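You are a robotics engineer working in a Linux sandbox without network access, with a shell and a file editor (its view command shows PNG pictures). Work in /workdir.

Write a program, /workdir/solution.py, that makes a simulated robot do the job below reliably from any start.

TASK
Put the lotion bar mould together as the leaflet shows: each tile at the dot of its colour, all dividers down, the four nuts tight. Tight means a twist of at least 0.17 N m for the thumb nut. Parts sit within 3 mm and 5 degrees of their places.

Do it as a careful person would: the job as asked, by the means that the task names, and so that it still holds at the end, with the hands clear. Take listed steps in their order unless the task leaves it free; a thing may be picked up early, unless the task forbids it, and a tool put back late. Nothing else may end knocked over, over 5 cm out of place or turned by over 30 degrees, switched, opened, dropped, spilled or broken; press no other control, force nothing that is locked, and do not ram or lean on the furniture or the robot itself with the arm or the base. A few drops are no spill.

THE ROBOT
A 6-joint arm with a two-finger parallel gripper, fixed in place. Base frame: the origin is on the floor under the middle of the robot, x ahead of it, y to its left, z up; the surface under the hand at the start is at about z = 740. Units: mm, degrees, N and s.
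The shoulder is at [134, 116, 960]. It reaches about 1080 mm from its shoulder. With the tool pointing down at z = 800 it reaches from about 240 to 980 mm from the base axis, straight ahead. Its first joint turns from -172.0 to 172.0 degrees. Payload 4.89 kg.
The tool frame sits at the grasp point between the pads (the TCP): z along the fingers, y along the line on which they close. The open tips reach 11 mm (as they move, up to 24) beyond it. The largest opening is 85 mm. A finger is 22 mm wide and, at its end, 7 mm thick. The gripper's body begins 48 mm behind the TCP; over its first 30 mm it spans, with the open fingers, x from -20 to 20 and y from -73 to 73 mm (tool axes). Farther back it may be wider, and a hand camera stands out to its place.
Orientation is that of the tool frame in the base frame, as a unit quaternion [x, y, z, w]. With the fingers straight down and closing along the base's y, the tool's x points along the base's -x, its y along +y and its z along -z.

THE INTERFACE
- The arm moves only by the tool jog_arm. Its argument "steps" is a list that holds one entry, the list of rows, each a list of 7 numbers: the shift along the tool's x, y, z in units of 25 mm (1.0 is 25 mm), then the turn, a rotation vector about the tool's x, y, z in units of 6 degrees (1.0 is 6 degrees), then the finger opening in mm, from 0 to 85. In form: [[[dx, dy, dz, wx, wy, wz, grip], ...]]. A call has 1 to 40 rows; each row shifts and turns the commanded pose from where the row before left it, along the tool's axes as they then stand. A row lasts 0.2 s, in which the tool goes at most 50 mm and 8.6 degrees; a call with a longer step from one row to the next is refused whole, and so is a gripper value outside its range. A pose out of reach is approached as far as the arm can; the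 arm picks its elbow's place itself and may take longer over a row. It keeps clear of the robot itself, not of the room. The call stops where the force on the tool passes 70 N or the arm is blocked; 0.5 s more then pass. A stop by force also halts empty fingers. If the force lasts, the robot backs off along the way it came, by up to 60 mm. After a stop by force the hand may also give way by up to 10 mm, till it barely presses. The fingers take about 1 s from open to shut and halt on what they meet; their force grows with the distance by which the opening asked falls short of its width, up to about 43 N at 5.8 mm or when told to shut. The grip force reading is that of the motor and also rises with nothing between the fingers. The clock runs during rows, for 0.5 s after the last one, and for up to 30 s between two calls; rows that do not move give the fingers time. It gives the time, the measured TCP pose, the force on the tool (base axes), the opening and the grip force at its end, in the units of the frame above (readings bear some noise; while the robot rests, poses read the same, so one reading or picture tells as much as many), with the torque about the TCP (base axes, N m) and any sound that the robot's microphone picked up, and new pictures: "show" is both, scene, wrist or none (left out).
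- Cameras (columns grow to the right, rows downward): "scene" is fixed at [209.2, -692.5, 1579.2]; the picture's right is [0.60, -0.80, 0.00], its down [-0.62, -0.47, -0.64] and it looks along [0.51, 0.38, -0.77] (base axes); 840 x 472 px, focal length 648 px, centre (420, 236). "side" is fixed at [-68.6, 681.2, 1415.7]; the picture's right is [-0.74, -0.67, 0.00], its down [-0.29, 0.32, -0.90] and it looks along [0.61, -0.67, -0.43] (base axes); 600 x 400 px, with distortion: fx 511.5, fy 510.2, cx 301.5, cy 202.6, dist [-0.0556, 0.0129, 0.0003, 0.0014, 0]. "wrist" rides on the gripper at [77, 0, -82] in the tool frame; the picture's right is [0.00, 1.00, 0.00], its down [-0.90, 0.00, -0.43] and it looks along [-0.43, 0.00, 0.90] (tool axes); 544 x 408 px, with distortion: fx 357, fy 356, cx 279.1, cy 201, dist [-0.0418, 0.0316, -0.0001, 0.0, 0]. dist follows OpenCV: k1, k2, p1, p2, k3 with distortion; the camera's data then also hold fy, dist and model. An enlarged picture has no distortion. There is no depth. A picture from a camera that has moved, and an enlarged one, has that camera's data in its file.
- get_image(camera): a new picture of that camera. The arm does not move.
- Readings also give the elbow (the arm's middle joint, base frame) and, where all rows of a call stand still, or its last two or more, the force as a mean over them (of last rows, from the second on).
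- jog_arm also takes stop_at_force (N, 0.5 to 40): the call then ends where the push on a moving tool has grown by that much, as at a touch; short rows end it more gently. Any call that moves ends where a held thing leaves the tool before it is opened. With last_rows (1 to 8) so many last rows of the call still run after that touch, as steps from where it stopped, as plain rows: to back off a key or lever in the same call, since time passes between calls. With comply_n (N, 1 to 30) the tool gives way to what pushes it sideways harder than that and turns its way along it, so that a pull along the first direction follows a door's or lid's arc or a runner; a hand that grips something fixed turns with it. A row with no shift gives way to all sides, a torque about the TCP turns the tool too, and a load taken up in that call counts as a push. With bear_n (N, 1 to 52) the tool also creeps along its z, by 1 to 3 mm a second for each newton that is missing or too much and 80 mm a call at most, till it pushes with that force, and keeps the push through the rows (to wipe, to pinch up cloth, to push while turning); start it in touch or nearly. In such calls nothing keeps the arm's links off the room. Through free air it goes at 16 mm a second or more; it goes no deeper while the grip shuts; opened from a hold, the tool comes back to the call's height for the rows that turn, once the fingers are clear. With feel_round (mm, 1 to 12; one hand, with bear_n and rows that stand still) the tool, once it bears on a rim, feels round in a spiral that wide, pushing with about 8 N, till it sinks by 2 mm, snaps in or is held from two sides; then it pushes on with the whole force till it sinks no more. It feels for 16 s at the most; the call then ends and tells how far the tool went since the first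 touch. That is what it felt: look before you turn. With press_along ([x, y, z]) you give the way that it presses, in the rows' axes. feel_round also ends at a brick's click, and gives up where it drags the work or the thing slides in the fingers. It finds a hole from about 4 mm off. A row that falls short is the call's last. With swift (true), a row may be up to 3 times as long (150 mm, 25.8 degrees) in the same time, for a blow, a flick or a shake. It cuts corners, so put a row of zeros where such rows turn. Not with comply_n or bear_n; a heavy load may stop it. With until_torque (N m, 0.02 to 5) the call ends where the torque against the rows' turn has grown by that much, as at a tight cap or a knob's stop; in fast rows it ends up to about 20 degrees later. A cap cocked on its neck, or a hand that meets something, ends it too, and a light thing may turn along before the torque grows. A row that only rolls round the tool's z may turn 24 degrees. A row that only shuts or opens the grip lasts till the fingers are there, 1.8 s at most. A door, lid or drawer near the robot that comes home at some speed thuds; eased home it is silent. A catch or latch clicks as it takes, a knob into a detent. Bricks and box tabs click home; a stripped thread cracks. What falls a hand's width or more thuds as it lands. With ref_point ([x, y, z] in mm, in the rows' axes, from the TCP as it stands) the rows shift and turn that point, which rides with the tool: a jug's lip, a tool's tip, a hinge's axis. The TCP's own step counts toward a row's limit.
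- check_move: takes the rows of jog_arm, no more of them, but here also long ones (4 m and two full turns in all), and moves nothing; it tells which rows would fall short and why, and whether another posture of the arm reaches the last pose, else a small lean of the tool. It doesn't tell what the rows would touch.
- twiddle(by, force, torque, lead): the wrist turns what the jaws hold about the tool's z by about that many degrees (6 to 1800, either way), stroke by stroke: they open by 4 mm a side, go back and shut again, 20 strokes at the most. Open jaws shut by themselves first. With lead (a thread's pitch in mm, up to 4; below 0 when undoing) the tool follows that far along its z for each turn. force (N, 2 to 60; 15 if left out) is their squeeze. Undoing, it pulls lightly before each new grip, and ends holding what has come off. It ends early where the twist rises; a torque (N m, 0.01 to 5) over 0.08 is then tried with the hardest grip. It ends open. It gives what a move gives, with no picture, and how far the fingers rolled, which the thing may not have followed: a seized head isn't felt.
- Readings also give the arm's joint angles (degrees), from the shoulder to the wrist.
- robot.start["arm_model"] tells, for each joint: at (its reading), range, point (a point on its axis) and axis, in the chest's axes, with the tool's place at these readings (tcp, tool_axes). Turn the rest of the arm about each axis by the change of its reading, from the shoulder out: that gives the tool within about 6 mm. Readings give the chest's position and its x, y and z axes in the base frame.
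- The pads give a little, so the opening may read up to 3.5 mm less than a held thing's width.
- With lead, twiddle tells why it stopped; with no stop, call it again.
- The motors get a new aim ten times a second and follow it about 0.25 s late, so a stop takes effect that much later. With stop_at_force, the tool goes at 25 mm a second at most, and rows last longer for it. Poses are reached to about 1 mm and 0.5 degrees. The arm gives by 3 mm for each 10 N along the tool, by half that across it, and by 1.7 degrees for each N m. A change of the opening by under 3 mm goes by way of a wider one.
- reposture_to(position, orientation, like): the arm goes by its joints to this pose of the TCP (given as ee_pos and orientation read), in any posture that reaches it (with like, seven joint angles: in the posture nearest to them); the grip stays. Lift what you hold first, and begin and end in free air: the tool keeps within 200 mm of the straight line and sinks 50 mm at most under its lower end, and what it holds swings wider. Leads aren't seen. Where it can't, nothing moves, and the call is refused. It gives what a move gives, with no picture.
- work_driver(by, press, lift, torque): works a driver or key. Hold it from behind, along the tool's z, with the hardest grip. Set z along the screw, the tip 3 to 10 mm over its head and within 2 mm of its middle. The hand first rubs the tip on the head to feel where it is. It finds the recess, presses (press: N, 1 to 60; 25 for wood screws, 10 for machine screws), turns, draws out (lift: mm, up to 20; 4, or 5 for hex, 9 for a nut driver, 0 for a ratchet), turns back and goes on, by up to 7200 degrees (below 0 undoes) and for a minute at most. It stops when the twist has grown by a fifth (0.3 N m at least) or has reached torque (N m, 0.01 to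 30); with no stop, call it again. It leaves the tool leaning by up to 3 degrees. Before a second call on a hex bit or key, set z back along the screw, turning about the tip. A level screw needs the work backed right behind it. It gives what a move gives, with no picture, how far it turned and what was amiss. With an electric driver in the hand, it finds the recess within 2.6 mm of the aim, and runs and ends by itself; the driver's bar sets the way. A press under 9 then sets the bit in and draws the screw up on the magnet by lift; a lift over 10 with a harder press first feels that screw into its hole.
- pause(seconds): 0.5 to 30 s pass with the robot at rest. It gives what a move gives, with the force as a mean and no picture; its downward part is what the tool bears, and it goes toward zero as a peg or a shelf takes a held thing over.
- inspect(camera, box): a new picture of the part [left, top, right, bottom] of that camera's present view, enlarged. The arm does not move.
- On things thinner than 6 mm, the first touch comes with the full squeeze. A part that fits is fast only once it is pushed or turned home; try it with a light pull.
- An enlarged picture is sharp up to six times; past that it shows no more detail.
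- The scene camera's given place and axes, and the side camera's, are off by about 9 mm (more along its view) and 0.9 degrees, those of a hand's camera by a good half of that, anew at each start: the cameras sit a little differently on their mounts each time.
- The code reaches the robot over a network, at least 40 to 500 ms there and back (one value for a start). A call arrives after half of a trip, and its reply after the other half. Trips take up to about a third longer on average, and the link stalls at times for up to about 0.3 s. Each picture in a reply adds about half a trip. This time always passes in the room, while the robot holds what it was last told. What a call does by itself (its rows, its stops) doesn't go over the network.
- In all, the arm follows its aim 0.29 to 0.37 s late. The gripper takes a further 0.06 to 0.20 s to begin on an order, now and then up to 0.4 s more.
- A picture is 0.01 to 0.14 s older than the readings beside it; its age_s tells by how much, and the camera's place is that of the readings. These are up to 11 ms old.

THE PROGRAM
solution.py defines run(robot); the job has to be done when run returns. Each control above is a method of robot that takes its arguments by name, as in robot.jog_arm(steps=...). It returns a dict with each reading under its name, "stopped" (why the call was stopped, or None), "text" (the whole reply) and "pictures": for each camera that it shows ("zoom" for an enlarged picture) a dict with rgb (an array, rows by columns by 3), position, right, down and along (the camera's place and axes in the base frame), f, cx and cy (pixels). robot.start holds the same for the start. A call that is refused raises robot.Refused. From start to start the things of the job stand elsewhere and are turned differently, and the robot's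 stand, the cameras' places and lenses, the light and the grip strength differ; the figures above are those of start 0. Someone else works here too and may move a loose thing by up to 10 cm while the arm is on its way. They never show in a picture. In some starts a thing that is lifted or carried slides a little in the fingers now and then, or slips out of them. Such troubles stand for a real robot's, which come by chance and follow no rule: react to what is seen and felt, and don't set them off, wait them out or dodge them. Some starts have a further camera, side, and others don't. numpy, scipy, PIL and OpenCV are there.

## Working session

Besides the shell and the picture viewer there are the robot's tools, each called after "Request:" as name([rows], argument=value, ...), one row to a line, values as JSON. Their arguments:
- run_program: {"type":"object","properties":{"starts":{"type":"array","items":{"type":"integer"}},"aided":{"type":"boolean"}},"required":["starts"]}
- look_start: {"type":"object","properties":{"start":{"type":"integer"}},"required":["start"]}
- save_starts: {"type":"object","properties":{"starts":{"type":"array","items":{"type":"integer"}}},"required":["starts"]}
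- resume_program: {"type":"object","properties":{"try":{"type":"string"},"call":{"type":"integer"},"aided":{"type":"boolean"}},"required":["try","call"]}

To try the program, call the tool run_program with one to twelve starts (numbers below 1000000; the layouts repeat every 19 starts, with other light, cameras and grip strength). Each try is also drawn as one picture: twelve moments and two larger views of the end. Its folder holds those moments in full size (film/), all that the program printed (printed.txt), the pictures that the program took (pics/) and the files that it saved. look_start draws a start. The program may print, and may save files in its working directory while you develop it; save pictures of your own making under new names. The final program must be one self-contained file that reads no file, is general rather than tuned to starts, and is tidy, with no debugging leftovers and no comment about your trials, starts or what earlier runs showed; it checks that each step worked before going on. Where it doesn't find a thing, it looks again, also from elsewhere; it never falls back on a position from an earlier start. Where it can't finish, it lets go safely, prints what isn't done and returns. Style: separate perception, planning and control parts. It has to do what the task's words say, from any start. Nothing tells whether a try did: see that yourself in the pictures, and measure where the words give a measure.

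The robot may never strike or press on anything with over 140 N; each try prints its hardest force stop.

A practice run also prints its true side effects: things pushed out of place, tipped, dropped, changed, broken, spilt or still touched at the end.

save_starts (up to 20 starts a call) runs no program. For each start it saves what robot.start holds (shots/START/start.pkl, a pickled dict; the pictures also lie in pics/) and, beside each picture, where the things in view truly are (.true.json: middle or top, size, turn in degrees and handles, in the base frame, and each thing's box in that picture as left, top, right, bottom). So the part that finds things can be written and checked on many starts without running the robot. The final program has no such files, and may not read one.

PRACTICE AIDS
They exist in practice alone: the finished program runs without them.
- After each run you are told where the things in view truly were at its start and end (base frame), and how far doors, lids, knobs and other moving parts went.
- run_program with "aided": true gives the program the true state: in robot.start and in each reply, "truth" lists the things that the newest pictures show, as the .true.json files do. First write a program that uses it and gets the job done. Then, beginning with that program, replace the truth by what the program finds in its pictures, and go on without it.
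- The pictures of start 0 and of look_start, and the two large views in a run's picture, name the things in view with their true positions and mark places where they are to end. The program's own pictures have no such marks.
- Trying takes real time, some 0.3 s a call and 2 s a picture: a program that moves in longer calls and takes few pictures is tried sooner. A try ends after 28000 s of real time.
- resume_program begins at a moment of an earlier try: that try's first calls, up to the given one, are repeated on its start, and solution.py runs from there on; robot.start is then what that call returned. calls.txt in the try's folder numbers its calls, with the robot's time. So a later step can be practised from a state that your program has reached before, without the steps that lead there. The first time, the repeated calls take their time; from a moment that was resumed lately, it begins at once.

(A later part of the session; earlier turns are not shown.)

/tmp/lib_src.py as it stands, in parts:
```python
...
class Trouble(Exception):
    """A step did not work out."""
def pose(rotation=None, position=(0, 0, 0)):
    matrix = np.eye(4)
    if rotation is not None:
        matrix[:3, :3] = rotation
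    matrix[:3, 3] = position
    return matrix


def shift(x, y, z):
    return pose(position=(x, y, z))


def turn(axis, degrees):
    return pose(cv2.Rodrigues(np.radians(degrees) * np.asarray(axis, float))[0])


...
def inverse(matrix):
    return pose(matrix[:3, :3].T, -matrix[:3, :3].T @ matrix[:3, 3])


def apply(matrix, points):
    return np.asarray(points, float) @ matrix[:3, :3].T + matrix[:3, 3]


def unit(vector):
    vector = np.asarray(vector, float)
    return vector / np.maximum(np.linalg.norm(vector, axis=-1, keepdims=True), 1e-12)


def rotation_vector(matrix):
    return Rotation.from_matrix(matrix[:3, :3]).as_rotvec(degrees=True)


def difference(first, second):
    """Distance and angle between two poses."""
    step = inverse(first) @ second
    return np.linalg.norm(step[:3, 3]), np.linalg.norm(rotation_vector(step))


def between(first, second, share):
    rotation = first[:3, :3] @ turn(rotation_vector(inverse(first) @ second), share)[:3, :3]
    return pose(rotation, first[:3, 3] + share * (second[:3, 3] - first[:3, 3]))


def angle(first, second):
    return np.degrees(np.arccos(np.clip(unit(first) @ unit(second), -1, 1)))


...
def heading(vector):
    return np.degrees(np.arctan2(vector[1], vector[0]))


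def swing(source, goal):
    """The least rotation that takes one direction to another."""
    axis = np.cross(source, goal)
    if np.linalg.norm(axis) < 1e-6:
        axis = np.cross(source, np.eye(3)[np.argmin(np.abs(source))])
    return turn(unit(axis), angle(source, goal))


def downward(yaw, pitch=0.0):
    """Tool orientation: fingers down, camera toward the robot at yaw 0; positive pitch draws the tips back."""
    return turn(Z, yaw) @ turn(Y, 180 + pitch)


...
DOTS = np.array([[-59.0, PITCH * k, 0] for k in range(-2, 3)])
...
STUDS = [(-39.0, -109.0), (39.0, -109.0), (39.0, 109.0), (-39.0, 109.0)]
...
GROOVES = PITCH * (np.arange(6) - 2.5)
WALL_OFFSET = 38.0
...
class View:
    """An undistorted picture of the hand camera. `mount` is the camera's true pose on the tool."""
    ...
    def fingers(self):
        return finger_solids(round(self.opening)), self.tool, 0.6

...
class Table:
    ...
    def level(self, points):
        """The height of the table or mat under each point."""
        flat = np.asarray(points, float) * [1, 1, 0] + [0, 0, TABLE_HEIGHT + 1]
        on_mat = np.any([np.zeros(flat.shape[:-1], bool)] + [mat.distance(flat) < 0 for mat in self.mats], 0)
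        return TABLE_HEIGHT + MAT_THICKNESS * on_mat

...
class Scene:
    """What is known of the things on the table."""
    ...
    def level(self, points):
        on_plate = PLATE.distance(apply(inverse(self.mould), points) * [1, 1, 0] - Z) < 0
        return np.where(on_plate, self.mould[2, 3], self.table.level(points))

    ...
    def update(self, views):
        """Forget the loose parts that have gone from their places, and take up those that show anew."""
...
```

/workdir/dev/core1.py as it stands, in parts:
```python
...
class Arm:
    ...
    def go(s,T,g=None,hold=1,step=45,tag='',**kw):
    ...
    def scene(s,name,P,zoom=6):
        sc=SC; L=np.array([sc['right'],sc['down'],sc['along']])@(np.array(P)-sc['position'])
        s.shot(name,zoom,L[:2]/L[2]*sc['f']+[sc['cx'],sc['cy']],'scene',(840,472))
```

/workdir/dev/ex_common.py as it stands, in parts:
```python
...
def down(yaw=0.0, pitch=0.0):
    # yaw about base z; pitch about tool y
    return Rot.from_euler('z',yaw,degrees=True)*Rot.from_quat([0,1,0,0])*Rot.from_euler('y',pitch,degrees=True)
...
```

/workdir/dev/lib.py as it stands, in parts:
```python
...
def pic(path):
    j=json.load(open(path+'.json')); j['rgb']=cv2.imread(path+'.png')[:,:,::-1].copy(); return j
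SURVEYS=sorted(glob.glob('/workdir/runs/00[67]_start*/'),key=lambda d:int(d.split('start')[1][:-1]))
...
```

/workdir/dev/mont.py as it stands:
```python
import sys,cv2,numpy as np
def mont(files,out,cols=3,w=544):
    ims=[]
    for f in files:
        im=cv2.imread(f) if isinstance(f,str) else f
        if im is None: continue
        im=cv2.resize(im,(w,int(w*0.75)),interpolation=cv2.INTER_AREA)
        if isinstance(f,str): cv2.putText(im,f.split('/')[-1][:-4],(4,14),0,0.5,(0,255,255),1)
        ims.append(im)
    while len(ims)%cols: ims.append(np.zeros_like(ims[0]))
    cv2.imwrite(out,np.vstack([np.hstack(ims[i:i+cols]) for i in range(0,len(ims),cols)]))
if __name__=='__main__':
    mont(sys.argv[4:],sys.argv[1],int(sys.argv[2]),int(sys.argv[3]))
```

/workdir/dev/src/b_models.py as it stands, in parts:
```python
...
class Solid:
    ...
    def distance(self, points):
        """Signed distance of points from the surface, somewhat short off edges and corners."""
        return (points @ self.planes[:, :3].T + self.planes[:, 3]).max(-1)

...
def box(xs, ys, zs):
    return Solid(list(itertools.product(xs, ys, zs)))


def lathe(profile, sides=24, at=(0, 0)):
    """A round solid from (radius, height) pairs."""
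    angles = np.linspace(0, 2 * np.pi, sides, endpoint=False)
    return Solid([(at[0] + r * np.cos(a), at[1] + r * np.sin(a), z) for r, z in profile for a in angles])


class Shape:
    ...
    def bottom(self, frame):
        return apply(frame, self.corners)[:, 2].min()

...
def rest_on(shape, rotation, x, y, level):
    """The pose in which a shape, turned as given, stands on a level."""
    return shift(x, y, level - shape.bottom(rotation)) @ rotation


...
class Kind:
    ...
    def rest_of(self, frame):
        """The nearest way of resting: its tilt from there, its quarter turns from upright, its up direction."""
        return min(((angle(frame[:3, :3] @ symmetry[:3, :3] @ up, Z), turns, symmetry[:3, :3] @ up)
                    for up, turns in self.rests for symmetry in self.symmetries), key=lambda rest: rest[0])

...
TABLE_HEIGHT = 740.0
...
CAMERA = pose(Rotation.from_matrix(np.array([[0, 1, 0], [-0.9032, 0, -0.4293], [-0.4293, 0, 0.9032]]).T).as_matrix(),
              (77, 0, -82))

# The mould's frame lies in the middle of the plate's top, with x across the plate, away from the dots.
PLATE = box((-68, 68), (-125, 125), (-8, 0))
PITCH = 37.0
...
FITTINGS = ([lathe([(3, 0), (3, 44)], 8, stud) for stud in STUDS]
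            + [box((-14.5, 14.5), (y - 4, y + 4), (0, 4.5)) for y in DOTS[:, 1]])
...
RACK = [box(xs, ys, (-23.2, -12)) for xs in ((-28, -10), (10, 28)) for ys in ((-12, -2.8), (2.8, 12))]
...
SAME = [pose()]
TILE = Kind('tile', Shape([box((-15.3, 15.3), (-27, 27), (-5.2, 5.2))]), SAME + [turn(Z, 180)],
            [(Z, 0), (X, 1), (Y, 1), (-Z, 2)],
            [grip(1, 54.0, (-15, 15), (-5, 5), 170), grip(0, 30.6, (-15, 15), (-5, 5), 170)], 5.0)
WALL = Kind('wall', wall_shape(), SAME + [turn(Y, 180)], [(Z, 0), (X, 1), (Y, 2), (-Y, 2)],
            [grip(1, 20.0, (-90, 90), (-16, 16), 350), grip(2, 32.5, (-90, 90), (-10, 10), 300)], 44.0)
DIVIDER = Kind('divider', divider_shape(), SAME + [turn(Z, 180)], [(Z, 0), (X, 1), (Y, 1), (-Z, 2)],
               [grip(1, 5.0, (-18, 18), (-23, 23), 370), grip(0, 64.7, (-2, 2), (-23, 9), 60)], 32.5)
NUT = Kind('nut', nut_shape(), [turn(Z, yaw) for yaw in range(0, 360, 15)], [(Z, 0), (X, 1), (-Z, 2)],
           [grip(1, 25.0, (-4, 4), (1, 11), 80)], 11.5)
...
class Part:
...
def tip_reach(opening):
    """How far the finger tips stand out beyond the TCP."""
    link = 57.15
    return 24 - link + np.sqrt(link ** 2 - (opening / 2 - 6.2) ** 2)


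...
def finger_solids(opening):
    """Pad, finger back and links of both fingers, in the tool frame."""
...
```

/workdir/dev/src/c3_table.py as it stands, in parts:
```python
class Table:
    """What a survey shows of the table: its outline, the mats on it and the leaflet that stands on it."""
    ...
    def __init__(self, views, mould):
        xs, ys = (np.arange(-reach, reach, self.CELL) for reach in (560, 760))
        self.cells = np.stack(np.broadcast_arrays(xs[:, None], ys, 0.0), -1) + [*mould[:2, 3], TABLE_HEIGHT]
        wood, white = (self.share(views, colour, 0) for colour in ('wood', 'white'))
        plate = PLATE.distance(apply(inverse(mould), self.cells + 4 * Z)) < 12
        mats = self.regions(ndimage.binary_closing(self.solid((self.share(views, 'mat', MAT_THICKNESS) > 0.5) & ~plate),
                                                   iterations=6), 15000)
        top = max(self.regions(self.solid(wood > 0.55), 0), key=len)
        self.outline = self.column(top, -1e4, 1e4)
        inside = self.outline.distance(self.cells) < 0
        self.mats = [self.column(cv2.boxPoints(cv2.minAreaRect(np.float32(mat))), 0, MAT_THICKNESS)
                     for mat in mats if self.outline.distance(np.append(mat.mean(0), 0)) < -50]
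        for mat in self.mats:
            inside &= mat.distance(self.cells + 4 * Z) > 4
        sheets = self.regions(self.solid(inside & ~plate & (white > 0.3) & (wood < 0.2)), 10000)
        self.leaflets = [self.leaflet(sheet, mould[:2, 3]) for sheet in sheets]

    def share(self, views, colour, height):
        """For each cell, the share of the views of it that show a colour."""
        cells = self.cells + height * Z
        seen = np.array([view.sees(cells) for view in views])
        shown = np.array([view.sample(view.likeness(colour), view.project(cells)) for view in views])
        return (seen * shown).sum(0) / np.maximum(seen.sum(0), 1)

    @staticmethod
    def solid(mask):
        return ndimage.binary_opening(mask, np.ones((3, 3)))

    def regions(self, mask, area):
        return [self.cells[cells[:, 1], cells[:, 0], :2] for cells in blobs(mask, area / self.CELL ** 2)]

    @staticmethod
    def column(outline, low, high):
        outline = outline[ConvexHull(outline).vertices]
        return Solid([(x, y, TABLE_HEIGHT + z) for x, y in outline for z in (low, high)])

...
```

```bash
cd /workdir/dev; cat > src/d_planning.py <<'E'


# ======================================================================================================
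# Planning
# ======================================================================================================

class Kinematics:
    """The arm's joint angles and links for given tool poses, in the posture that it starts in."""
    LOW = np.array([-150, -85, 14, -55, 32, -163])
    HIGH = np.array([150, 100, 155, 260, 148, 163])

    def __init__(self, start):
        model = start['arm_model']
        points = np.add(model['point'], start['chest position'])
        tcp, across, along = np.add(model['tcp'], start['chest position']), unit(model['axis'][1]), unit(model['axis'][6])
        self.base, self.hand = points[0] * [1, 1, 0], (tcp - points[5]) @ along
        centre = tcp - self.hand * along
        plane = np.array([points[1], points[3], points[4], centre]) - self.base
        self.offset, plane = plane[3] @ across, plane @ np.array([np.cross(across, Z), Z]).T
        self.shoulder = plane[0]
        self.upper, self.fore, self.link = np.linalg.norm(np.diff(plane, axis=0), axis=1)

    def solve(self, tools):
        """The joint angles, and the places of the elbow and of the three wrist joints."""
        along = tools[..., :3, 2]
        centre = tools[..., :3, 3] - self.hand * along
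        x, y = np.moveaxis(centre - self.base, -1, 0)[:2]
        swivel = np.arctan2(y, x) - np.arcsin(np.minimum(self.offset / np.hypot(x, y), 1))
        ahead = np.stack([np.cos(swivel), np.sin(swivel), 0 * swivel], -1)
        across = np.cross(Z, ahead)
        out = unit(np.cross(along, across))
        corner = centre - self.link * out
        reach, rise = np.sum((corner - self.base) * ahead, -1) - self.shoulder[0], corner[..., 2] - self.shoulder[1]
        cosine = (reach ** 2 + rise ** 2 - self.upper ** 2 - self.fore ** 2) / (2 * self.upper * self.fore)
        bend = np.arccos(np.clip(cosine, -1, 1))
        lift = np.arctan2(reach, rise) - np.arctan2(self.fore * np.sin(bend), self.upper + self.fore * np.cos(bend))
        pitch = lift + bend + np.arctan2(out[..., 2], np.sum(out * ahead, -1))
        roll = np.arctan2(np.sum(out * tools[..., :3, 1], -1), -np.sum(out * tools[..., :3, 0], -1))
        joints = np.degrees(np.stack([swivel, lift, bend, pitch, np.arccos(np.sum(along * across, -1)), roll], -1))
        elbow = (self.base + ahead * (self.shoulder[0] + self.upper * np.sin(lift))[..., None]
                 + Z * (self.shoulder[1] + self.upper * np.cos(lift))[..., None])
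        return joints, (elbow, corner - self.offset * across, corner, centre)

    def strain(self, tools, joints=slice(6)):
        """How near the joints are to their limits: 0 well within them, above 1 beyond them."""
        angles = self.solve(tools)[0]
        return (1 - np.minimum(angles - self.LOW, self.HIGH - angles) / 30)[..., joints].max(-1).clip(0)

    def interpolate(self, start, goal):
        """Poses along the straight line between two, on which the last joint keeps within its range."""
        rolls = self.solve(np.array([start, goal]))[0][:, 5]
        tilt = rotation_vector(swing(start[:3, 2], goal[:3, 2]))
        count = int(max(difference(start, goal)[0] / 30, np.linalg.norm(tilt) / 6, abs(rolls[1] - rolls[0]) / 12)) + 1
        poses = []
        for share in np.arange(1, count) / count:
            tool = pose((turn(tilt, share) @ start)[:3, :3], between(start, goal, share)[:3, 3])
            poses.append(tool @ turn(Z, np.interp(share, (0, 1), rolls) - self.solve(tool)[0][5]))
        return poses + [goal]


class Piece:
    """A solid at its place, maybe swept along a line, and the distance that it has to keep from others."""

    def __init__(self, solid, frame=pose(), margin=0.0, sweep=None):
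        self.corners, self.directions = apply(frame, solid.corners), frame[:3, :3].T
        if sweep is not None:
            self.corners = np.vstack([self.corners, self.corners + sweep])
            self.directions = np.vstack([self.directions, sweep])
        self.normals, self.margin = solid.planes[:, :3] @ frame[:3, :3].T, margin
        self.bounds = np.array([self.corners.min(0) - margin, self.corners.max(0) + margin])

    def gap(self, other):
        """The widest slab that parts two pieces, less their margins."""
        directions = np.vstack([self.directions, other.directions])
        first, second = (directions[index] for index in np.triu_indices(len(directions), 1))
        crossed = first[:, [1, 2, 0]] * second[:, [2, 0, 1]] - first[:, [2, 0, 1]] * second[:, [1, 2, 0]]
        axes = unit(np.vstack([self.normals, other.normals, crossed[np.abs(crossed).max(1) > 1e-6]])).T
        own, theirs = self.corners @ axes, other.corners @ axes
        return np.maximum(own.min(0) - theirs.max(0), theirs.min(0) - own.max(0)).max() - self.margin - other.margin


class Room:
    """The obstacles that the scene holds, but for one part."""

    def __init__(self, scene=None, part=None, pieces=()):
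        self.pieces = [*pieces]
        if scene:
            table = scene.table
            self.pieces += [Piece(solid) for solid in [TABLE_TOP, *table.mats]]
            self.pieces += [Piece(solid, margin=8) for solid in table.leaflets + table.fences]
            self.pieces += [Piece(solid, scene.mould) for solid in [PLATE, *FITTINGS]]
            self.pieces += [Piece(solid, rack) for rack in scene.racks for solid in RACK]
            self.pieces += [Piece(other.kind.shape.hull, other.frame) for other in scene.parts if other is not part]
        self.bounds = np.array([piece.bounds for piece in self.pieces]).reshape(-1, 2, 3)

    def admits(self, pieces):
        for piece in pieces:
            near = np.all((self.bounds[:, 0] < piece.bounds[1]) & (self.bounds[:, 1] > piece.bounds[0]), 1)
            if any(piece.gap(self.pieces[index]) < 0 for index in np.nonzero(near)[0]):
                return False
        return True


@dataclass(eq=False)
class Hold:
    """A part in the fingers: its pose in the tool's frame, and its width between the pads."""
    part: Part
    frame: np.ndarray
    width: float

    def tool_for(self, frame):
        return frame @ inverse(self.frame)


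@dataclass
class Transfer:
    """How to take a part, and where it is to go."""
    hold: Hold
    opening: float
    goal: np.ndarray


@functools.lru_cache(maxsize=None)
def grasps(kind):
    """Every way to hold a kind of part: the tool's pose in the part's frame, the width, and what speaks against it."""
    found = []
    for number, each in enumerate(kind.grips):
        for side, roll in itertools.product((1, -1), range(0, 360, 15)):
            rotation = swing(Y, side * each.axis) @ turn(Y, roll)
            across, along = (each.faces @ rotation[:3, [0, 2]]).T
            for offset in np.array([0, 3, -3, 6, -6, 10, -10, 16, -16, 24, -24, 35, -35, 50, -50]):
                depths = np.sort(along[np.abs(across - offset) <= 11])
                for tip in depths[0] + np.arange(3, 29, 1.0) if len(depths) else []:
                    share = np.searchsorted(depths, tip + 0.01) / each.ample
                    if share > 0.4:
                        cost = 1 - min(share, 1) + 0.003 * (tip - depths[0]) + 0.006 * abs(offset) + 0.1 * number
                        found.append((rotation @ shift(offset, 0, tip - tip_reach(each.width)), each.width, cost))
                    if share > 1.25:
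                        break
    return tuple(np.array(column) for column in zip(*found))


class Planner:
    """Finds poses and paths that the arm can take without touching anything."""
    APPROACH = 50.0
    STEEPEST = 56.0

    def __init__(self, kinematics, scene=None):
        self.kinematics, self.scene = kinematics, scene

    def body(self, tool, opening, sweep=None, spare=0.0):
        """The pieces of the hand and of the arm behind it."""
        pieces = [Piece(solid, tool, spare + (4 if index % 3 == 2 else 1.4), sweep)
                  for index, solid in enumerate(finger_solids(round(opening)))]
        pieces += [Piece(solid, tool, spare + 5, sweep) for solid in HAND]
        for start, end in itertools.pairwise(self.kinematics.solve(tool)[1]):
            stretch = np.diag([1, 1, np.linalg.norm(end - start) + 100, 1])
            pieces.append(Piece(LINK, shift(*(start + end) / 2) @ swing(Z, end - start) @ stretch, spare + 12, sweep))
        return pieces

    def free(self, room, tool, opening, sweep=None, spare=0.0):
        ends = np.array([tool, tool if sweep is None else shift(*sweep) @ tool])
        return self.kinematics.strain(ends).max() <= 1 and room.admits(self.body(tool, opening, sweep, spare))

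    def routes(self, start, goal, opening, hold=None):
        """Paths that go up, across as low as is safe, and down. Each is a list of legs, which are lists of poses."""
        room = Room(self.scene, hold and hold.part)

        def passable(tool, sweep=None, spare=8.0):
            load = [Piece(hold.part.kind.shape.hull, tool @ hold.frame, spare + 1, sweep)] if hold else []
            return self.kinematics.strain(tool, slice(5)) <= 1.1 and room.admits(self.body(tool, opening, sweep, spare) + load)

        lowest = min(start[2, 3], goal[2, 3])
        bearing = heading(start[:3, 3] + goal[:3, 3])
        hubs = [turn(Z, bearing) @ shift(radius, 0, 0) @ downward(0) for radius in (520, 680)]
        for vias, height in itertools.product([[]] + [[hub] for hub in hubs], lowest + np.cumsum(np.arange(0, 90, 8))):
            stops = [shift(0, 0, max(height - stop[2, 3], 0)) @ stop for stop in (start, *vias, goal)]
            legs = [self.kinematics.interpolate(*pair) for pair in itertools.pairwise(stops)]
            if (all(passable(tool) for tool in reversed(sum(legs, [])))
                    and passable(goal, stops[-1][:3, 3] - goal[:3, 3], 0.0)):
                yield [stops[:1], *legs, [goal]]

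    def viewpoints(self, place, distance, yaw=0.0):
        """Tool poses from which the hand camera sees a place well, the steepest views first."""
        room, bearing = Room(self.scene), heading(place)
        for pitch, aside in sorted(itertools.product((15, 0, -15, -30), (0, 40, -40, 80, -80)),
                                   key=lambda view: abs(view[1]) / 3 - view[0]):
            tool = looking_at(place, distance, bearing + yaw + aside, pitch)
            if self.free(room, tool, 85, spare=15):
                yield tool

    def stereo(self, place, distance, yaw=0.0):
        """Two tool poses that see a place from different sides."""
        tools = list(self.viewpoints(place, distance, yaw))
        if not tools:
            raise Trouble('there is no room to look at a part')
        sights = [apply(tool, CAMERA[:3, 3]) - place for tool in tools]
        merits = [min(angle(sight, sights[0]), 36) - 0.3 * number for number, sight in enumerate(sights)]
        return [tools[int(np.argmax(merits))], tools[0]]

    def handy(self, tools, widths, floor):
        """The cost of each tool pose, which is infinite where it is too steep, too low or out of reach."""
        lean = np.degrees(np.arccos(np.clip(-tools[:, 2, 2], -1, 1)))
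        tips = tools[:, 2, 3] + tools[:, 2, 2] * tip_reach(widths)
        lowest = tips - 11 * np.abs(tools[:, 2, 0]) - (widths / 2 + 7) * np.abs(tools[:, 2, 1])
        costs = np.full(len(tools), np.inf)
        fair = (lean < self.STEEPEST) & (np.abs(tools[:, 2, 1]) < 0.55) & (lowest > floor + 1.6)
        strain = self.kinematics.strain(tools[fair])
        costs[fair] = np.where(strain > 1, np.inf, 0.1 * strain ** 2 + 0.2 * (lean[fair] / 45) ** 1.5)
        return costs

    def opening_for(self, room, hold, tool, gaps):
        """The widest of some openings with which the fingers can come to a part or leave it; None if none does."""
        back = -self.APPROACH * tool[:3, 2]
        if self.free(room, tool, hold.width, self.APPROACH * Z):
            for opening in np.minimum(hold.width + 2 * np.array(gaps), 85):
                if self.free(room, tool, opening, back):
                    return opening
        return None

    def transfers(self, part, goals, tries=150):
        """Ways to take a part and bring it to one of some poses, the best first."""
        kind, room = part.kind, Room(self.scene, part)
        frames, widths, costs = grasps(kind)
        options = []
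        for twin in kind.symmetries if kind is NUT else SAME:
            picks = costs + self.handy(part.frame @ twin @ frames, widths, kind.shape.bottom(part.frame))
            fair = np.nonzero(picks < np.inf)[0]
            for number, goal in enumerate(goal @ other for goal in goals for other in kind.symmetries[::1 + 2 * (kind is NUT)]):
                totals = picks[fair] + self.handy(goal @ frames[fair], widths[fair], kind.shape.bottom(goal))
                options += [(totals[k], fair[k], twin, goal) for k in np.argsort(totals)[:tries] if totals[k] < np.inf]
        options.sort(key=lambda option: option[0])
        openings, refused = {}, set()
        for _, index, twin, goal in options[:8 * tries]:
            hold = Hold(part, inverse(twin @ frames[index]), widths[index])
            key = index, twin.tobytes()
            if key not in openings:
                palm = [Piece(solid, margin=3) for solid in HAND]
                fits = Room(pieces=[Piece(kind.shape.hull, hold.frame)]).admits(palm)
                openings[key] = fits and self.opening_for(room, hold, hold.tool_for(part.frame), (9, 6, 3.5))
            goal = goal @ inverse(twin)
            if openings[key] and self.opening_for(room, hold, hold.tool_for(goal), (6, 3)):
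                yield Transfer(hold, openings[key], goal)

    def clearings(self, part):
        """Places on the bare table with room all round for a part, the handiest first."""
        table, room = self.scene.table, Room(self.scene, part)
        radius = part.kind.shape.radius + 45
        places = table.cells[::10, ::10].reshape(-1, 3)
        places = places[table.outline.distance(places) < -radius - 25]
        handiest = turn(Z, heading(self.scene.mould[:3, 3]))[:3, 0] * 520
        for place in places[np.argsort(np.linalg.norm(places[:, :2] - handiest[:2], axis=1))]:
            if room.admits([Piece(LINK, shift(*place + 53 * Z) @ np.diag([radius / 50, radius / 50, 100, 1]))]):
                yield place

    def detours(self, part, seat, depth=2):
        """Ways to set a part down so that it can be fitted with the next grip, or is a step nearer to that."""
        kind = part.kind
        _, turns, _ = kind.rest_of(part.frame)
        for place, (up, rank) in itertools.product(itertools.islice(self.clearings(part), 0, 24, 8),
                                                   sorted(kind.rests, key=lambda rest: rest[1])):
            if rank > max(turns - 1, 0) and kind.rest_of(part.frame)[0] < 10 or rank > depth:
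                continue
            goals = [rest_on(kind.shape, turn(Z, yaw) @ swing(up, Z), *place) for yaw in range(0, 360, 30)]
            for transfer in itertools.islice(self.transfers(part, goals), 6):
                if self.leads_on(part, transfer.goal, seat, rank):
                    yield transfer

    def leads_on(self, part, frame, seat, rank):
        """Whether a part could be taken further from some pose."""
        before, part.frame = part.frame, frame
        try:
            return any(True for _ in (self.detours(part, seat, rank - 1) if rank > 1 else self.transfers(part, [seat])))
        finally:
            part.frame = before


def looking_at(place, distance, yaw, pitch):
    """The tool pose that shows a place to the hand camera, just over the fingers."""
    tool = downward(yaw, pitch)
    camera = tool @ CAMERA
    return shift(*place - camera[:3, 3] - distance * unit(camera[:3, 2] - 0.1 * camera[:3, 1])) @ tool
E
python3 - <<'E'
p='/workdir/dev/src/b_models.py'; s=open(p).read()
s=s.replace("""
# The mould's frame lies""","""HAND = [box((-20, 20), (-45, 45), (-95, -48)), lathe([(40, -300), (40, -78)], 8),
        box((30, 97), (-15, 15), (-118, -76)), box((-55, -30), (-22, 22), (-120, -79))]
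LINK = lathe([(50, -0.5), (50, 0.5)], 8)
TABLE_TOP = box((-3000, 3000), (-3000, 3000), (0, TABLE_HEIGHT))

# The mould's frame lies""")
open(p,'w').write(s)
p='/workdir/dev/src/c3_table.py'; s=open(p).read()
s=s.replace("""        inside = self.outline.distance(self.cells) < 0
""","""        self.fences = self.fence(cv2.boxPoints(cv2.minAreaRect(np.float32(top))))
        inside = self.outline.distance(self.cells) < 0
""")
s=s.replace("""    @staticmethod
    def leaflet(""","""    def fence(self, corners):
        \"\"\"Blocks for whatever stands beyond the table's edges, but for the edge that the robot is at.\"\"\"
        edges = sorted(zip(corners, np.roll(corners, 1, 0)), key=lambda edge: np.mean(edge, 0) @ corners.mean(0))
        blocks = []
        for first, second in edges[1:]:
            outward = 400 * unit((first + second) / 2 - corners.mean(0))
            blocks.append(self.column(np.array([first, second, first + outward, second + outward]), 0, 700))
        return blocks

    @staticmethod
    def leaflet(""")
open(p,'w').write(s)
E
cat > t_plan.py <<'E'
from lib import *
import lib,time
lib.log=lambda *a:None
cal=pickle.load(open('cal.pkl','rb'))
st=pickle.load(open('/workdir/shots/0/start.pkl','rb')); kin=Kinematics(st)
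def scene_of(k):
    f=f'/tmp/scene{k}.pkl'
    D=SURVEYS[k]; mount,m,w,cols=cal[D]
    vs=[View(pic(D+f'v{i}'),mount,w) for i in range(6)]
    s=Scene(Table(vs,m),m,cols)
    if os.path.exists(f): s.parts=[Part({K.name:K for K in (TILE,WALL,DIVIDER,NUT)}[n],c,F) for n,c,F in pickle.load(open(f,'rb'))]
    else: s.update(vs); pickle.dump([(p.kind.name,p.colour,p.frame) for p in s.parts],open(f,'wb'))
    return s
if __name__=='__main__':
    T=lambda p,q:pose(Rotation.from_quat(q).as_matrix(),p)
    print(kin.solve(np.array([T(st['ee_pos'],st['orientation']),T([721.2,-138.6,825.3],[0.166,0.986,0.005,0.001]),T([722.3,-138.4,826.8],[0.996,0.088,-0.002,0.0])])))
    for K in (TILE,WALL,DIVIDER,NUT):
        t=time.time(); print(K.name,len(grasps(K)[0]),time.time()-t)
E
export OMP_NUM_THREADS=1; python3 --version; python3 t_plan.py
```

```text
Python 3.13.15
(array([[-32.58,  -6.23, 104.26,  98.03,  90.  , -32.58],
       [-23.49,  35.91,  91.27, 127.15,  89.42,  -4.38],
       [-23.19,  36.02,  90.74, 126.55,  90.11, 146.71]]), (array([[  21.25,   24.83, 1382.48],
       [ 288.68,  -99.36, 1304.22],
       [ 289.82,  -98.4 , 1303.74]]), array([[ 348.31, -184.19, 1327.71],
       [ 575.12, -223.88, 1067.34],
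       [ 578.51, -222.06, 1069.16]]), array([[ 420.46,  -71.3 , 1327.71],
       [ 628.53, -101.  , 1067.34],
       [ 631.26,  -98.9 , 1069.16]]), array([[ 504.8 , -125.2 , 1327.71],
       [ 720.32, -140.91, 1067.3 ],
       [ 723.26, -138.31, 1068.81]])))
tile 11284 0.5261261463165283
wall 16164 0.636322021484375
divider 12256 0.47249412536621094
nut 7844 0.23652911186218262
```

```bash
cd /workdir/dev; python3 - <<'E'
p='/workdir/dev/src/d_planning.py'; s=open(p).read()
s=s.replace("""class Kinematics:
""",'''@dataclass(eq=False)
class Seat:
    """Where a part belongs, in the mould's frame, and the part that has been put there."""
    name: str
    kind: Kind
    colour: str
    frame: np.ndarray
    part: Part = None


def leaflet_steps(colours):
    """The seats in the leaflet's order, given the colours of the dots."""
    tiles = [Seat(f'{colour} tile', TILE, colour, shift(0, dot[1], 5.2) @ turn(Z, 90)) for colour, dot in zip(colours, DOTS)]
    walls = [Seat(f'{name} wall', WALL, 'brown', shift(side * WALL_OFFSET, 0, 16.25) @ turn(Z, side * 90))
             for name, side in (('far', 1), ('near', -1))]
    dividers = [Seat(f'divider {number + 1}', DIVIDER, 'white', shift(0, y, 23.2)) for number, y in enumerate(GROOVES)]
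    nuts = [Seat(f'nut {number + 1}', NUT, 'yellow', shift(*stud, 45.2)) for number, stud in enumerate(STUDS)]
    return tiles + walls + dividers + nuts


class Kinematics:
''',1)
open(p,'w').write(s)
E
cat > t_dry.py <<'E'
from t_plan import *
for k in map(int,sys.argv[1:]):
    s=scene_of(k); P=Planner(kin,s); cur=shift(520,-200,1130)@downward(0,10); out=[]; t0=time.time()
    for p in s.parts:
        if p.kind in (TILE,DIVIDER):
            p.frame=rest_on(p.kind.shape,turn(Z,heading(np.cross(p.frame[:3,1],Z))),*p.place[:2],s.level(p.place))
            if p.kind is DIVIDER: s.racks.append(p.frame.copy())
    for seat in leaflet_steps(s.colours):
        c=[p for p in s.parts if p.kind is seat.kind and p.colour==seat.colour and not p.seated]
        if not c: out.append('MISSING'); continue
        p=c[0]; G=s.mould@seat.frame@shift(0,0,6.4*(seat.kind is NUT))
        for n in range(4):
            t=time.time()
            try: looks=P.stereo(p.place,330 if p.kind is WALL else 230)
            except Trouble: out.append('NOLOOK'); looks=[]
            tr=next(P.transfers(p,[G]),None); direct=tr is not None
            tr=tr or next(P.detours(p,G),None)
            if not tr: out.append('NOPLAN '+seat.name); break
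            A=tr.hold.tool_for(p.frame); B=tr.hold.tool_for(tr.goal); rs=[]
            for T in looks+[A@shift(0,0,-50)]:
                r=next(P.routes(cur,T,85 if T is not A else tr.opening),None); rs.append(r and (len(r)-3,int(r[1][-1][2,3]))); cur=T
            r=next(P.routes(shift(0,0,30)@A,shift(0,0,seat.kind.entry+12)@B,tr.hold.width,tr.hold),None); rs.append(r and (len(r)-3,int(r[1][-1][2,3]))); cur=B@shift(0,0,-50)
            H=inverse(tr.hold.frame)@shift(0,0,tip_reach(tr.hold.width))
            if k==int(sys.argv[1]) or not direct or None in rs or angle(A[:3,2],-Z)>10 or any(x[0] for x in rs): out.append(f'{seat.name} {direct} w{tr.hold.width} o{tr.opening} tip{H[:3,3].round(1)} lean {angle(A[:3,2],-Z):.0f} {angle(B[:3,2],-Z):.0f} J7 {kin.solve(np.array([A,B]))[0][:,5].round()} {rs} {tr.goal[:3,3].round()} {time.time()-t:.1f}s')
            p.frame=tr.goal
            if direct: p.seated=True; break
    print('==',k,'%.0fs'%(time.time()-t0)); print('\n'.join(out),flush=True)
E
export OMP_NUM_THREADS=1; (timeout 500 python3 t_dry.py 1 5 3 6 8 > /tmp/a.txt 2>&1 &) ; timeout 500 python3 t_dry.py 14 12 13 16 17 > /tmp/b.txt 2>&1; sleep 10; cat /tmp/a.txt /tmp/b.txt | cut -c1-200
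```

```text
== 1 8s
blue tile True w54.0 o72.0 tip[-0. -0. -2.] lean 0 0 J7 [26. 43.] [(0, 870), (0, 884), (0, 822), (0, 836)] [ 583. -371.  753.] 1.0s
purple tile True w54.0 o72.0 tip[-0. -0. -2.] lean 0 0 J7 [32. 45.] [(0, 870), (0, 884), (0, 822), (0, 836)] [ 583. -334.  753.] 0.2s
green tile True w54.0 o72.0 tip[-0. -0. -2.] lean 0 0 J7 [36. 47.] [(0, 870), (0, 884), (0, 822), (0, 836)] [ 583. -297.  753.] 0.2s
pink tile True w54.0 o72.0 tip[-0. -0. -2.] lean 0 0 J7 [32. 50.] [(0, 870), (0, 884), (0, 822), (0, 836)] [ 583. -260.  753.] 0.3s
yellow tile True w54.0 o72.0 tip[-0. -0. -2.] lean 0 0 J7 [29. 53.] [(0, 870), (0, 884), (0, 822), (0, 836)] [ 583. -223.  753.] 0.4s
far wall True w20.0 o38.0 tip[-0.  0.  1.] lean 0 0 J7 [ -16. -130.] [(0, 946), (0, 995), (0, 840), (0, 845)] [ 621. -297.  764.] 1.2s
near wall True w20.0 o38.0 tip[-0.  0.  1.] lean 0 0 J7 [-23.  45.] [(0, 946), (0, 995), (0, 840), (0, 845)] [ 545. -297.  764.] 0.3s
divider 1 True w5.0 o23.0 tip[-0.  0.  7.] lean 0 0 J7 [-52. -49.] [(0, 901), (0, 906), (0, 853), (0, 881)] [ 583. -390.  771.] 0.7s
divider 2 True w5.0 o23.0 tip[-0.  0.  7.] lean 0 0 J7 [-50. -46.] [(0, 901), (0, 906), (0, 853), (0, 881)] [ 583. -353.  771.] 0.3s
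divider 3 True w5.0 o23.0 tip[-2.  -0.   7.4] lean 15 15 J7 [122. 132.] [(0, 888), (0, 901), (0, 850), (0, 880)] [ 583. -316.  771.] 0.2s
divider 4 True w5.0 o23.0 tip[-0.  0.  7.] lean 0 0 J7 [-53. -41.] [(0, 901), (0, 906), (0, 853), (0, 881)] [ 583. -279.  771.] 0.2s
divider 5 True w5.0 o23.0 tip[-0.  0.  7.] lean 0 0 J7 [-49. -38.] [(0, 901), (0, 906), (0, 853), (0, 881)] [ 583. -242.  771.] 0.2s
divider 6 True w5.0 o23.0 tip[-0.  0.  7.] lean 0 0 J7 [-47. -35.] [(0, 888), (0, 902), (0, 853), (0, 881)] [ 583. -205.  771.] 0.2s
nut 1 True w25.0 o43.0 tip[-0.  0.  3.] lean 0 0 J7 [-10. -52.] [(0, 878), (0, 892), (0, 839), (0, 849)] [ 544. -406.  800.] 0.9s
nut 2 True w25.0 o43.0 tip[-0.  0.  3.] lean 0 0 J7 [ -6. -47.] [(0, 879), (0, 893), (0, 839), (0, 849)] [ 622. -406.  800.] 0.9s
nut 3 True w25.0 o43.0 tip[0. 0. 3.] lean 0 0 J7 [129. 103.] [(0, 867), (0, 881), (0, 827), (0, 849)] [ 622. -188.  800.] 0.6s
nut 4 True w25.0 o43.0 tip[-0.  0.  3.] lean 0 0 J7 [ -9. -36.] [(0, 878), (0, 892), (0, 838), (0, 849)] [ 544. -188.  800.] 0.7s
== 5 6s
NOPLAN far wall
NOPLAN near wall
== 3 7s
divider 4 True w5.0 o23.0 tip[-2.  -0.   7.4] lean 15 15 J7 [133. -25.] [(0, 901), (0, 901), (0, 850), (0, 880)] [ 683. -179.  772.] 0.3s
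divider 6 True w5.0 o23.0 tip[-2.  -0.   7.4] lean 15 15 J7 [131. -19.] [(0, 888), (0, 901), (0, 850), (0, 880)] [ 682. -105.  772.] 0.4s
== 6 6s
divider 2 True w5.0 o23.0 tip[-2.  -0.   7.4] lean 15 15 J7 [133. -30.] [(0, 888), (0, 901), (0, 850), (0, 880)] [ 684. -253.  771.] 0.3s
divider 6 True w5.0 o23.0 tip[-2.   0.   7.4] lean 15 15 J7 [-48. -24.] [(0, 888), (0, 901), (0, 850), (0, 880)] [ 683. -105.  771.] 0.2s
== 8 7s

== 14 13s
blue tile True w54.0 o72.0 tip[-0. -0. -2.] lean 0 0 J7 [38. 52.] [(0, 883), (0, 888), (0, 822), (0, 836)] [ 682. -322.  753.] 0.6s
purple tile True w54.0 o72.0 tip[-0. -0. -2.] lean 0 0 J7 [46. 54.] [(0, 870), (0, 884), (0, 822), (0, 836)] [ 682. -285.  753.] 0.2s
green tile True w54.0 o72.0 tip[-0. -0. -2.] lean 0 0 J7 [48. 57.] [(0, 870), (0, 884), (0, 822), (0, 836)] [ 682. -248.  753.] 0.2s
pink tile True w54.0 o61.0 tip[ 0.  0. -2.] lean 0 0 J7 [-137. -121.] [(0, 883), (0, 883), (0, 822), (0, 836)] [ 682. -211.  753.] 0.3s
yellow tile True w54.0 o72.0 tip[-0. -0. -2.] lean 0 0 J7 [42. 62.] [(0, 870), (0, 884), (0, 822), (0, 836)] [ 682. -174.  753.] 0.3s
far wall True w20.0 o38.0 tip[-0.  0.  1.] lean 0 0 J7 [ -15. -122.] [(0, 946), (0, 995), (0, 840), (0, 845)] [ 720. -248.  764.] 0.9s
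near wall True w20.0 o38.0 tip[0.1 0.  0.3] lean 15 15 J7 [122.  49.] [(0, 937), (0, 968), (0, 828), None] [ 644. -248.  764.] 1.7s
divider 1 True w5.0 o23.0 tip[3. 0. 7.] lean 0 0 J7 [141. -39.] [(0, 901), (0, 901), (0, 853), (0, 881)] [ 682. -341.  771.] 0.9s
divider 2 True w5.0 o23.0 tip[-2.  -0.   7.4] lean 15 15 J7 [135. -33.] [(0, 888), (0, 901), (0, 850), (0, 880)] [ 682. -304.  771.] 0.3s
divider 3 True w5.0 o23.0 tip[-2.   0.   7.4] lean 15 15 J7 [-44. -37.] [(0, 888), (0, 901), (0, 850), (0, 880)] [ 682. -267.  771.] 0.2s
divider 4 True w5.0 o23.0 tip[-0.  0.  7.] lean 0 0 J7 [-37. -32.] [(0, 901), (0, 906), (0, 853), (0, 881)] [ 682. -230.  771.] 0.2s
divider 5 True w5.0 o23.0 tip[0. 0. 7.] lean 0 0 J7 [-35. -29.] [(0, 901), (0, 906), (0, 853), (0, 881)] [ 682. -193.  771.] 0.2s
divider 6 True w5.0 o23.0 tip[10.4  0.   0.2] lean 15 15 J7 [133. -23.] [(0, 888), (0, 901), (0, 843), (0, 873)] [ 682. -156.  771.] 0.2s
nut 1 True w25.0 o43.0 tip[-0.  0.  3.] lean 0 0 J7 [  0. -43.] [(0, 879), (0, 893), (0, 839), (0, 849)] [ 643. -357.  800.] 0.9s
nut 2 True w25.0 o43.0 tip[-0.  0.  3.] lean 0 0 J7 [ -3. -39.] [(0, 878), (0, 891), (0, 838), (0, 849)] [ 721. -357.  800.] 0.7s
nut 3 False w25.0 o43.0 tip[-2.7  0.   2.7] lean 45 45 J7 [ 5. 27.] [(0, 869), (0, 883), (0, 802), (0, 813)] [ 482. -168.  752.] 4.4s
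nut 3 True w25.0 o43.0 tip[0.4 0.  0.4] lean 45 45 J7 [-112.   22.] [(0, 868), (0, 882), (0, 805), (0, 840)] [ 721. -139.  800.] 0.5s
nut 4 True w25.0 o43.0 tip[-0.  0.  3.] lean 0 0 J7 [ -3. -26.] [(0, 877), (0, 891), (0, 838), (0, 849)] [ 643. -139.  800.] 0.6s
== 12 6s

== 13 6s

== 16 5s
far wall True w20.0 o38.0 tip[-6.3  0.   0.3] lean 12 15 J7 [  13. -120.] [(0, 974), (0, 990), (0, 835), (0, 1104)] [ 721. -147.  764.] 0.6s
MISSING
== 17 5s
```

```bash
cd /workdir/dev; python3 - <<'E'
p='/workdir/dev/src/d_planning.py'; s=open(p).read()
s=s.replace("""        strain = self.kinematics.strain(tools[fair])
        costs[fair] = np.where(strain > 1, np.inf, 0.1 * strain ** 2 + 0.2 * (lean[fair] / 45) ** 1.5)
""","""        strain, roll = self.kinematics.strain(tools[fair]), self.kinematics.solve(tools[fair])[0][:, 5]
        costs[fair] = np.where(strain > 1, np.inf, 0.1 * strain ** 2 + lean[fair] / 200 + np.abs(roll) / 9000)
""")
old=s[s.index("        lowest = min(start[2, 3], goal[2, 3])"):s.index("    def viewpoints")]
new='''        lowest, middle = min(start[2, 3], goal[2, 3]), (start[:3, 3] + goal[:3, 3]) * [0.5, 0.5, 0]
        hubs = [unit(middle) * radius for radius in (620, 480)]
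        choices = [[]] + [[pose(start[:3, :3], hub), pose(goal[:3, :3], hub)] for hub in hubs]
        choices += [[shift(*hub) @ downward(heading(hub))] for hub in hubs]
        for height, vias in sorted(itertools.product(lowest + np.cumsum(np.arange(0, 90, 8)), choices),
                                   key=lambda choice: choice[0] + 40 * bool(choice[1])):
            stops = [shift(0, 0, max(height - stop[2, 3], 0)) @ stop for stop in (start, *vias, goal)]
            if not passable(stops[-1]) or not passable(goal, stops[-1][:3, 3] - goal[:3, 3], 0.0):
                continue
            legs = [self.kinematics.interpolate(*pair) for pair in itertools.pairwise(stops)]
            if all(passable(tool) for leg in legs for tool in leg):
                yield [stops[:1], *legs, [goal]]

'''
s=s.replace(old,new)
open(p,'w').write(s)
E
cat > /tmp/t.py <<'E'
import sys; sys.path.insert(0,'/workdir/dev')
from t_plan import *
s=scene_of(5); P=Planner(kin,s); p=[p for p in s.parts if p.kind is WALL and abs(p.frame[2,1])>0.5][0]; print(p.frame)
seat=leaflet_steps(s.colours)[5]; G=s.mould@seat.frame
cl=list(itertools.islice(P.clearings(p),0,24,8)); print(cl)
fr,w,c=grasps(WALL); pk=c+P.handy(p.frame@fr,w,WALL.shape.bottom(p.frame)); print((pk<9).sum())
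for place in cl[:1]:
    goals=[rest_on(WALL.shape,turn(Z,y)@swing(X,Z),*place) for y in range(0,360,30)]
    print([int((pk+P.handy(g@fr,w,740)<9).sum()) for g in goals])
    for tr in itertools.islice(P.transfers(p,goals),3):
        print(tr.hold.frame,tr.goal,P.leads_on(p,tr.goal,G,1))
    room=Room(s,p)
    for g in goals:
        t=pk+P.handy(g@fr,w,740); k=t.argmin()
        if t[k]<9:
            h=Hold(p,inverse(fr[k]),w[k]); print(t[k],fr[k][:3,3],[Piece(WALL.shape.hull,h.frame).gap(Piece(x)).round(1) for x in HAND],P.opening_for(room,h,h.tool_for(p.frame),(9,6,3.5)),P.opening_for(room,h,h.tool_for(g),(6,3)))
E
export OMP_NUM_THREADS=1; python3 /tmp/t.py
```

```text
[[ -0.41  -0.02   0.91 774.6 ]
 [  0.91  -0.02   0.41 204.69]
 [  0.     1.     0.03 749.51]
 [  0.     0.     0.     1.  ]]
[]
2414
```

```bash
cd /workdir/dev; python3 - <<'E'
p='/workdir/dev/src/d_planning.py'; s=open(p).read()
old=s[s.index("    def clearings"):s.index("    def leads_on")]
new='''    def clearings(self, part, up):
        """For some places on the bare table, the handiest first, the poses in which a part has room all round."""
        table, shape = self.scene.table, part.kind.shape
        room = Room(pieces=Room(self.scene, part).pieces[1:])
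        places, used = table.cells[::10, ::10].reshape(-1, 3), []
        places = places[table.outline.distance(places) < -90]
        handiest = unit(self.scene.mould[:3, 3] * [1, 1, 0]) * 520
        for place in places[np.argsort(np.linalg.norm(places - handiest, axis=1))]:
            if any(np.linalg.norm(place - other) < 90 for other in used):
                continue
            goals = [rest_on(shape, turn(Z, yaw) @ swing(up, Z), *place) for yaw in range(0, 360, 30)]
            goals = [goal for goal in goals if room.admits([Piece(shape.hull, goal, 65)])
                     and table.outline.distance(apply(goal, shape.corners)).max() < -50]
            if goals:
                used.append(place)
                yield goals

    def detours(self, part, seat):
        """Ways to set a part down so that it can be fitted with the next grip, or is a step nearer to that."""
        tilt, turns, _ = part.kind.rest_of(part.frame)
        for up, rank in part.kind.rests:
            if rank <= max(turns - 1, 0) or tilt > 20:
                for goals in itertools.islice(self.clearings(part, up), 5):
                    for transfer in itertools.islice(self.transfers(part, goals), 4):
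                        if self.leads_on(part, transfer.goal, seat, rank):
                            yield transfer

'''
s=s.replace(old,new).replace("self.detours(part, seat, rank - 1) if rank > 1","self.detours(part, seat) if rank > 1")
open(p,'w').write(s)
E
export OMP_NUM_THREADS=1; (timeout 500 python3 t_dry.py 5 3 6 8 > /tmp/a.txt 2>&1 &) ; timeout 500 python3 t_dry.py 16 14 12 15 17 > /tmp/b.txt 2>&1; sleep 10; cat /tmp/a.txt /tmp/b.txt | grep -E "wall|nut|==|None|Err|line" | cut -c1-200
```

```text
== 5 27s
NOPLAN far wall
NOPLAN near wall
nut 1 True w25.0 o43.0 tip[-0. -0.  3.] lean 0 0 J7 [-6. -1.] [(0, 870), (0, 884), (0, 830), (0, 849)] [ 543. -307.  800.] 1.6s
nut 2 True w25.0 o43.0 tip[-0.  0.  3.] lean 0 0 J7 [2. 4.] [(0, 878), (0, 892), (0, 838), (0, 849)] [ 621. -307.  800.] 1.6s
nut 3 True w25.0 o43.0 tip[-0.  0.  3.] lean 0 0 J7 [  2. -22.] [(0, 878), (0, 891), (0, 838), (0, 849)] [621. -89. 800.] 1.3s
nut 4 True w25.0 o43.0 tip[-0.  0.  3.] lean 1 0 J7 [-1. 19.] [(0, 878), (0, 892), (0, 839), (0, 849)] [543. -89. 800.] 1.3s
== 3 15s
== 6 14s
== 8 13s
near wall True w20.0 o38.0 tip[-0.  0.  1.] lean 4 0 J7 [ 7. 63.] [(0, 947), (0, 996), (0, 841), (1, 845)] [544. -99. 764.] 0.8s
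== 16 15s
far wall True w20.0 o38.0 tip[-6.3  0.   0.3] lean 12 15 J7 [  13. -120.] [(0, 974), (0, 990), (0, 835), (2, 1040)] [ 721. -147.  764.] 3.1s
near wall True w20.0 o38.0 tip[-0.  0.  1.] lean 0 0 J7 [-11.  63.] [(0, 946), (0, 995), (0, 840), (0, 845)] [ 645. -147.  764.] 0.3s
nut 1 True w25.0 o43.0 tip[-0.  0.  3.] lean 0 0 J7 [6. 9.] [(0, 877), (0, 891), (0, 838), (0, 849)] [ 643. -256.  800.] 1.6s
nut 2 True w25.0 o43.0 tip[-0. -0.  3.] lean 0 0 J7 [-6. 13.] [(0, 879), (0, 892), (0, 839), (0, 849)] [ 721. -256.  800.] 1.2s
nut 3 True w25.0 o43.0 tip[-0.  0.  3.] lean 0 0 J7 [  6. -15.] [(0, 878), (0, 891), (0, 838), (0, 849)] [722. -38. 800.] 1.2s
nut 4 True w25.0 o43.0 tip[-0. -0.  3.] lean 0 0 J7 [ -1. -17.] [(0, 884), (0, 888), (0, 830), (0, 849)] [644. -38. 800.] 1.3s
== 14 36s
near wall True w20.0 o38.0 tip[10.  0. -1.] lean 0 0 J7 [124.  54.] [(0, 937), (0, 968), (0, 829), (2, 833)] [ 644. -248.  764.] 1.1s
nut 3 False w25.0 o43.0 tip[-2.7  0.   2.7] lean 45 45 J7 [ 5. 11.] [(0, 869), (0, 883), (0, 802), (0, 813)] [ 482. -168.  752.] 21.9s
nut 3 True w25.0 o43.0 tip[0.4 0.  0.4] lean 45 45 J7 [26. 12.] [(0, 868), (0, 882), (0, 805), (0, 847)] [ 721. -139.  800.] 1.2s
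== 12 13s
far wall True w20.0 o38.0 tip[0. 0. 1.] lean 1 0 J7 [-78.  58.] [(0, 937), (0, 986), (0, 831), (1, 859)] [ 620. -199.  764.] 1.1s
== 15 14s
far wall True w20.0 o38.0 tip[35.  0.  1.] lean 3 0 J7 [-1. 63.] [(0, 974), (0, 990), (0, 838), (2, 1042)] [ 671. -197.  764.] 2.4s
== 17 11s
```

```bash
cd /workdir/dev; python3 - <<'E'
p='/workdir/dev/src/d_planning.py'; s=open(p).read()
s=s.replace("def __init__(self, scene=None, part=None, pieces=()):","def __init__(self, scene=None, part=None, pieces=(), berth=10.0):")
s=s.replace("Piece(solid, margin=8) for solid in table.leaflets","Piece(solid, margin=berth) for solid in table.leaflets")
s=s.replace("room = Room(self.scene, hold and hold.part)\n","room = Room(self.scene, hold and hold.part, berth=0.0)\n")
open(p,'w').write(s)
E
sed -i 's/cl=list(itertools.islice(P.clearings(p),0,24,8)); print(cl)/cl=list(itertools.islice(P.clearings(p,X),3)); print([(len(c),c[0][:3,3]) for c in cl])/; s/for place in cl\[:1\]:/for goals in cl[:1]:/; /goals=\[rest_on/d' /tmp/t.py; export OMP_NUM_THREADS=1; python3 /tmp/t.py
```

```text
[[ -0.41  -0.02   0.91 774.6 ]
 [  0.91  -0.02   0.41 204.69]
 [  0.     1.     0.03 749.51]
 [  0.     0.     0.     1.  ]]
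[(12, array([ 422.11, -157.79,  860.  ])), (12, array([ 422.11, -277.79,  860.  ])), (12, array([382.11, -37.79, 860.  ]))]
2414
[352, 22, 0, 0, 352, 352, 352, 176, 176, 352, 352, 352]
0.7123962516110638 [16.87 16.87  0.  ] [np.float64(26.7), np.float64(33.7), np.float64(81.8), np.float64(23.8)] None 44.5
1.0529443080587901 [86.85 16.14  0.  ] [np.float64(28.9), np.float64(58.9), np.float64(81.1), np.float64(59.9)] None 44.5
0.7267218266070551 [16.87 16.87 -0.  ] [np.float64(26.7), np.float64(33.7), np.float64(7.9), np.float64(83.9)] None 44.5
0.6682658362096564 [16.87 16.87 -0.  ] [np.float64(26.7), np.float64(33.7), np.float64(7.9), np.float64(83.9)] None 44.5
0.6624992132168996 [16.87 16.87 -0.  ] [np.float64(26.7), np.float64(33.7), np.float64(7.9), np.float64(83.9)] None 44.5
0.6608287471616983 [16.87 16.87 -0.  ] [np.float64(26.7), np.float64(33.7), np.float64(7.9), np.float64(83.9)] None 44.5
0.6606654568661472 [16.87 16.87 -0.  ] [np.float64(26.7), np.float64(33.7), np.float64(7.9), np.float64(83.9)] None 44.5
0.662387561819833 [16.87 16.87 -0.  ] [np.float64(26.7), np.float64(33.7), np.float64(7.9), np.float64(83.9)] None 44.5
0.6681558884411415 [16.87 16.87 -0.  ] [np.float64(26.7), np.float64(33.7), np.float64(7.9), np.float64(83.9)] None 44.5
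0.6943153309844299 [16.87 16.87 -0.  ] [np.float64(26.7), np.float64(33.7), np.float64(7.9), np.float64(83.9)] None 44.5
```

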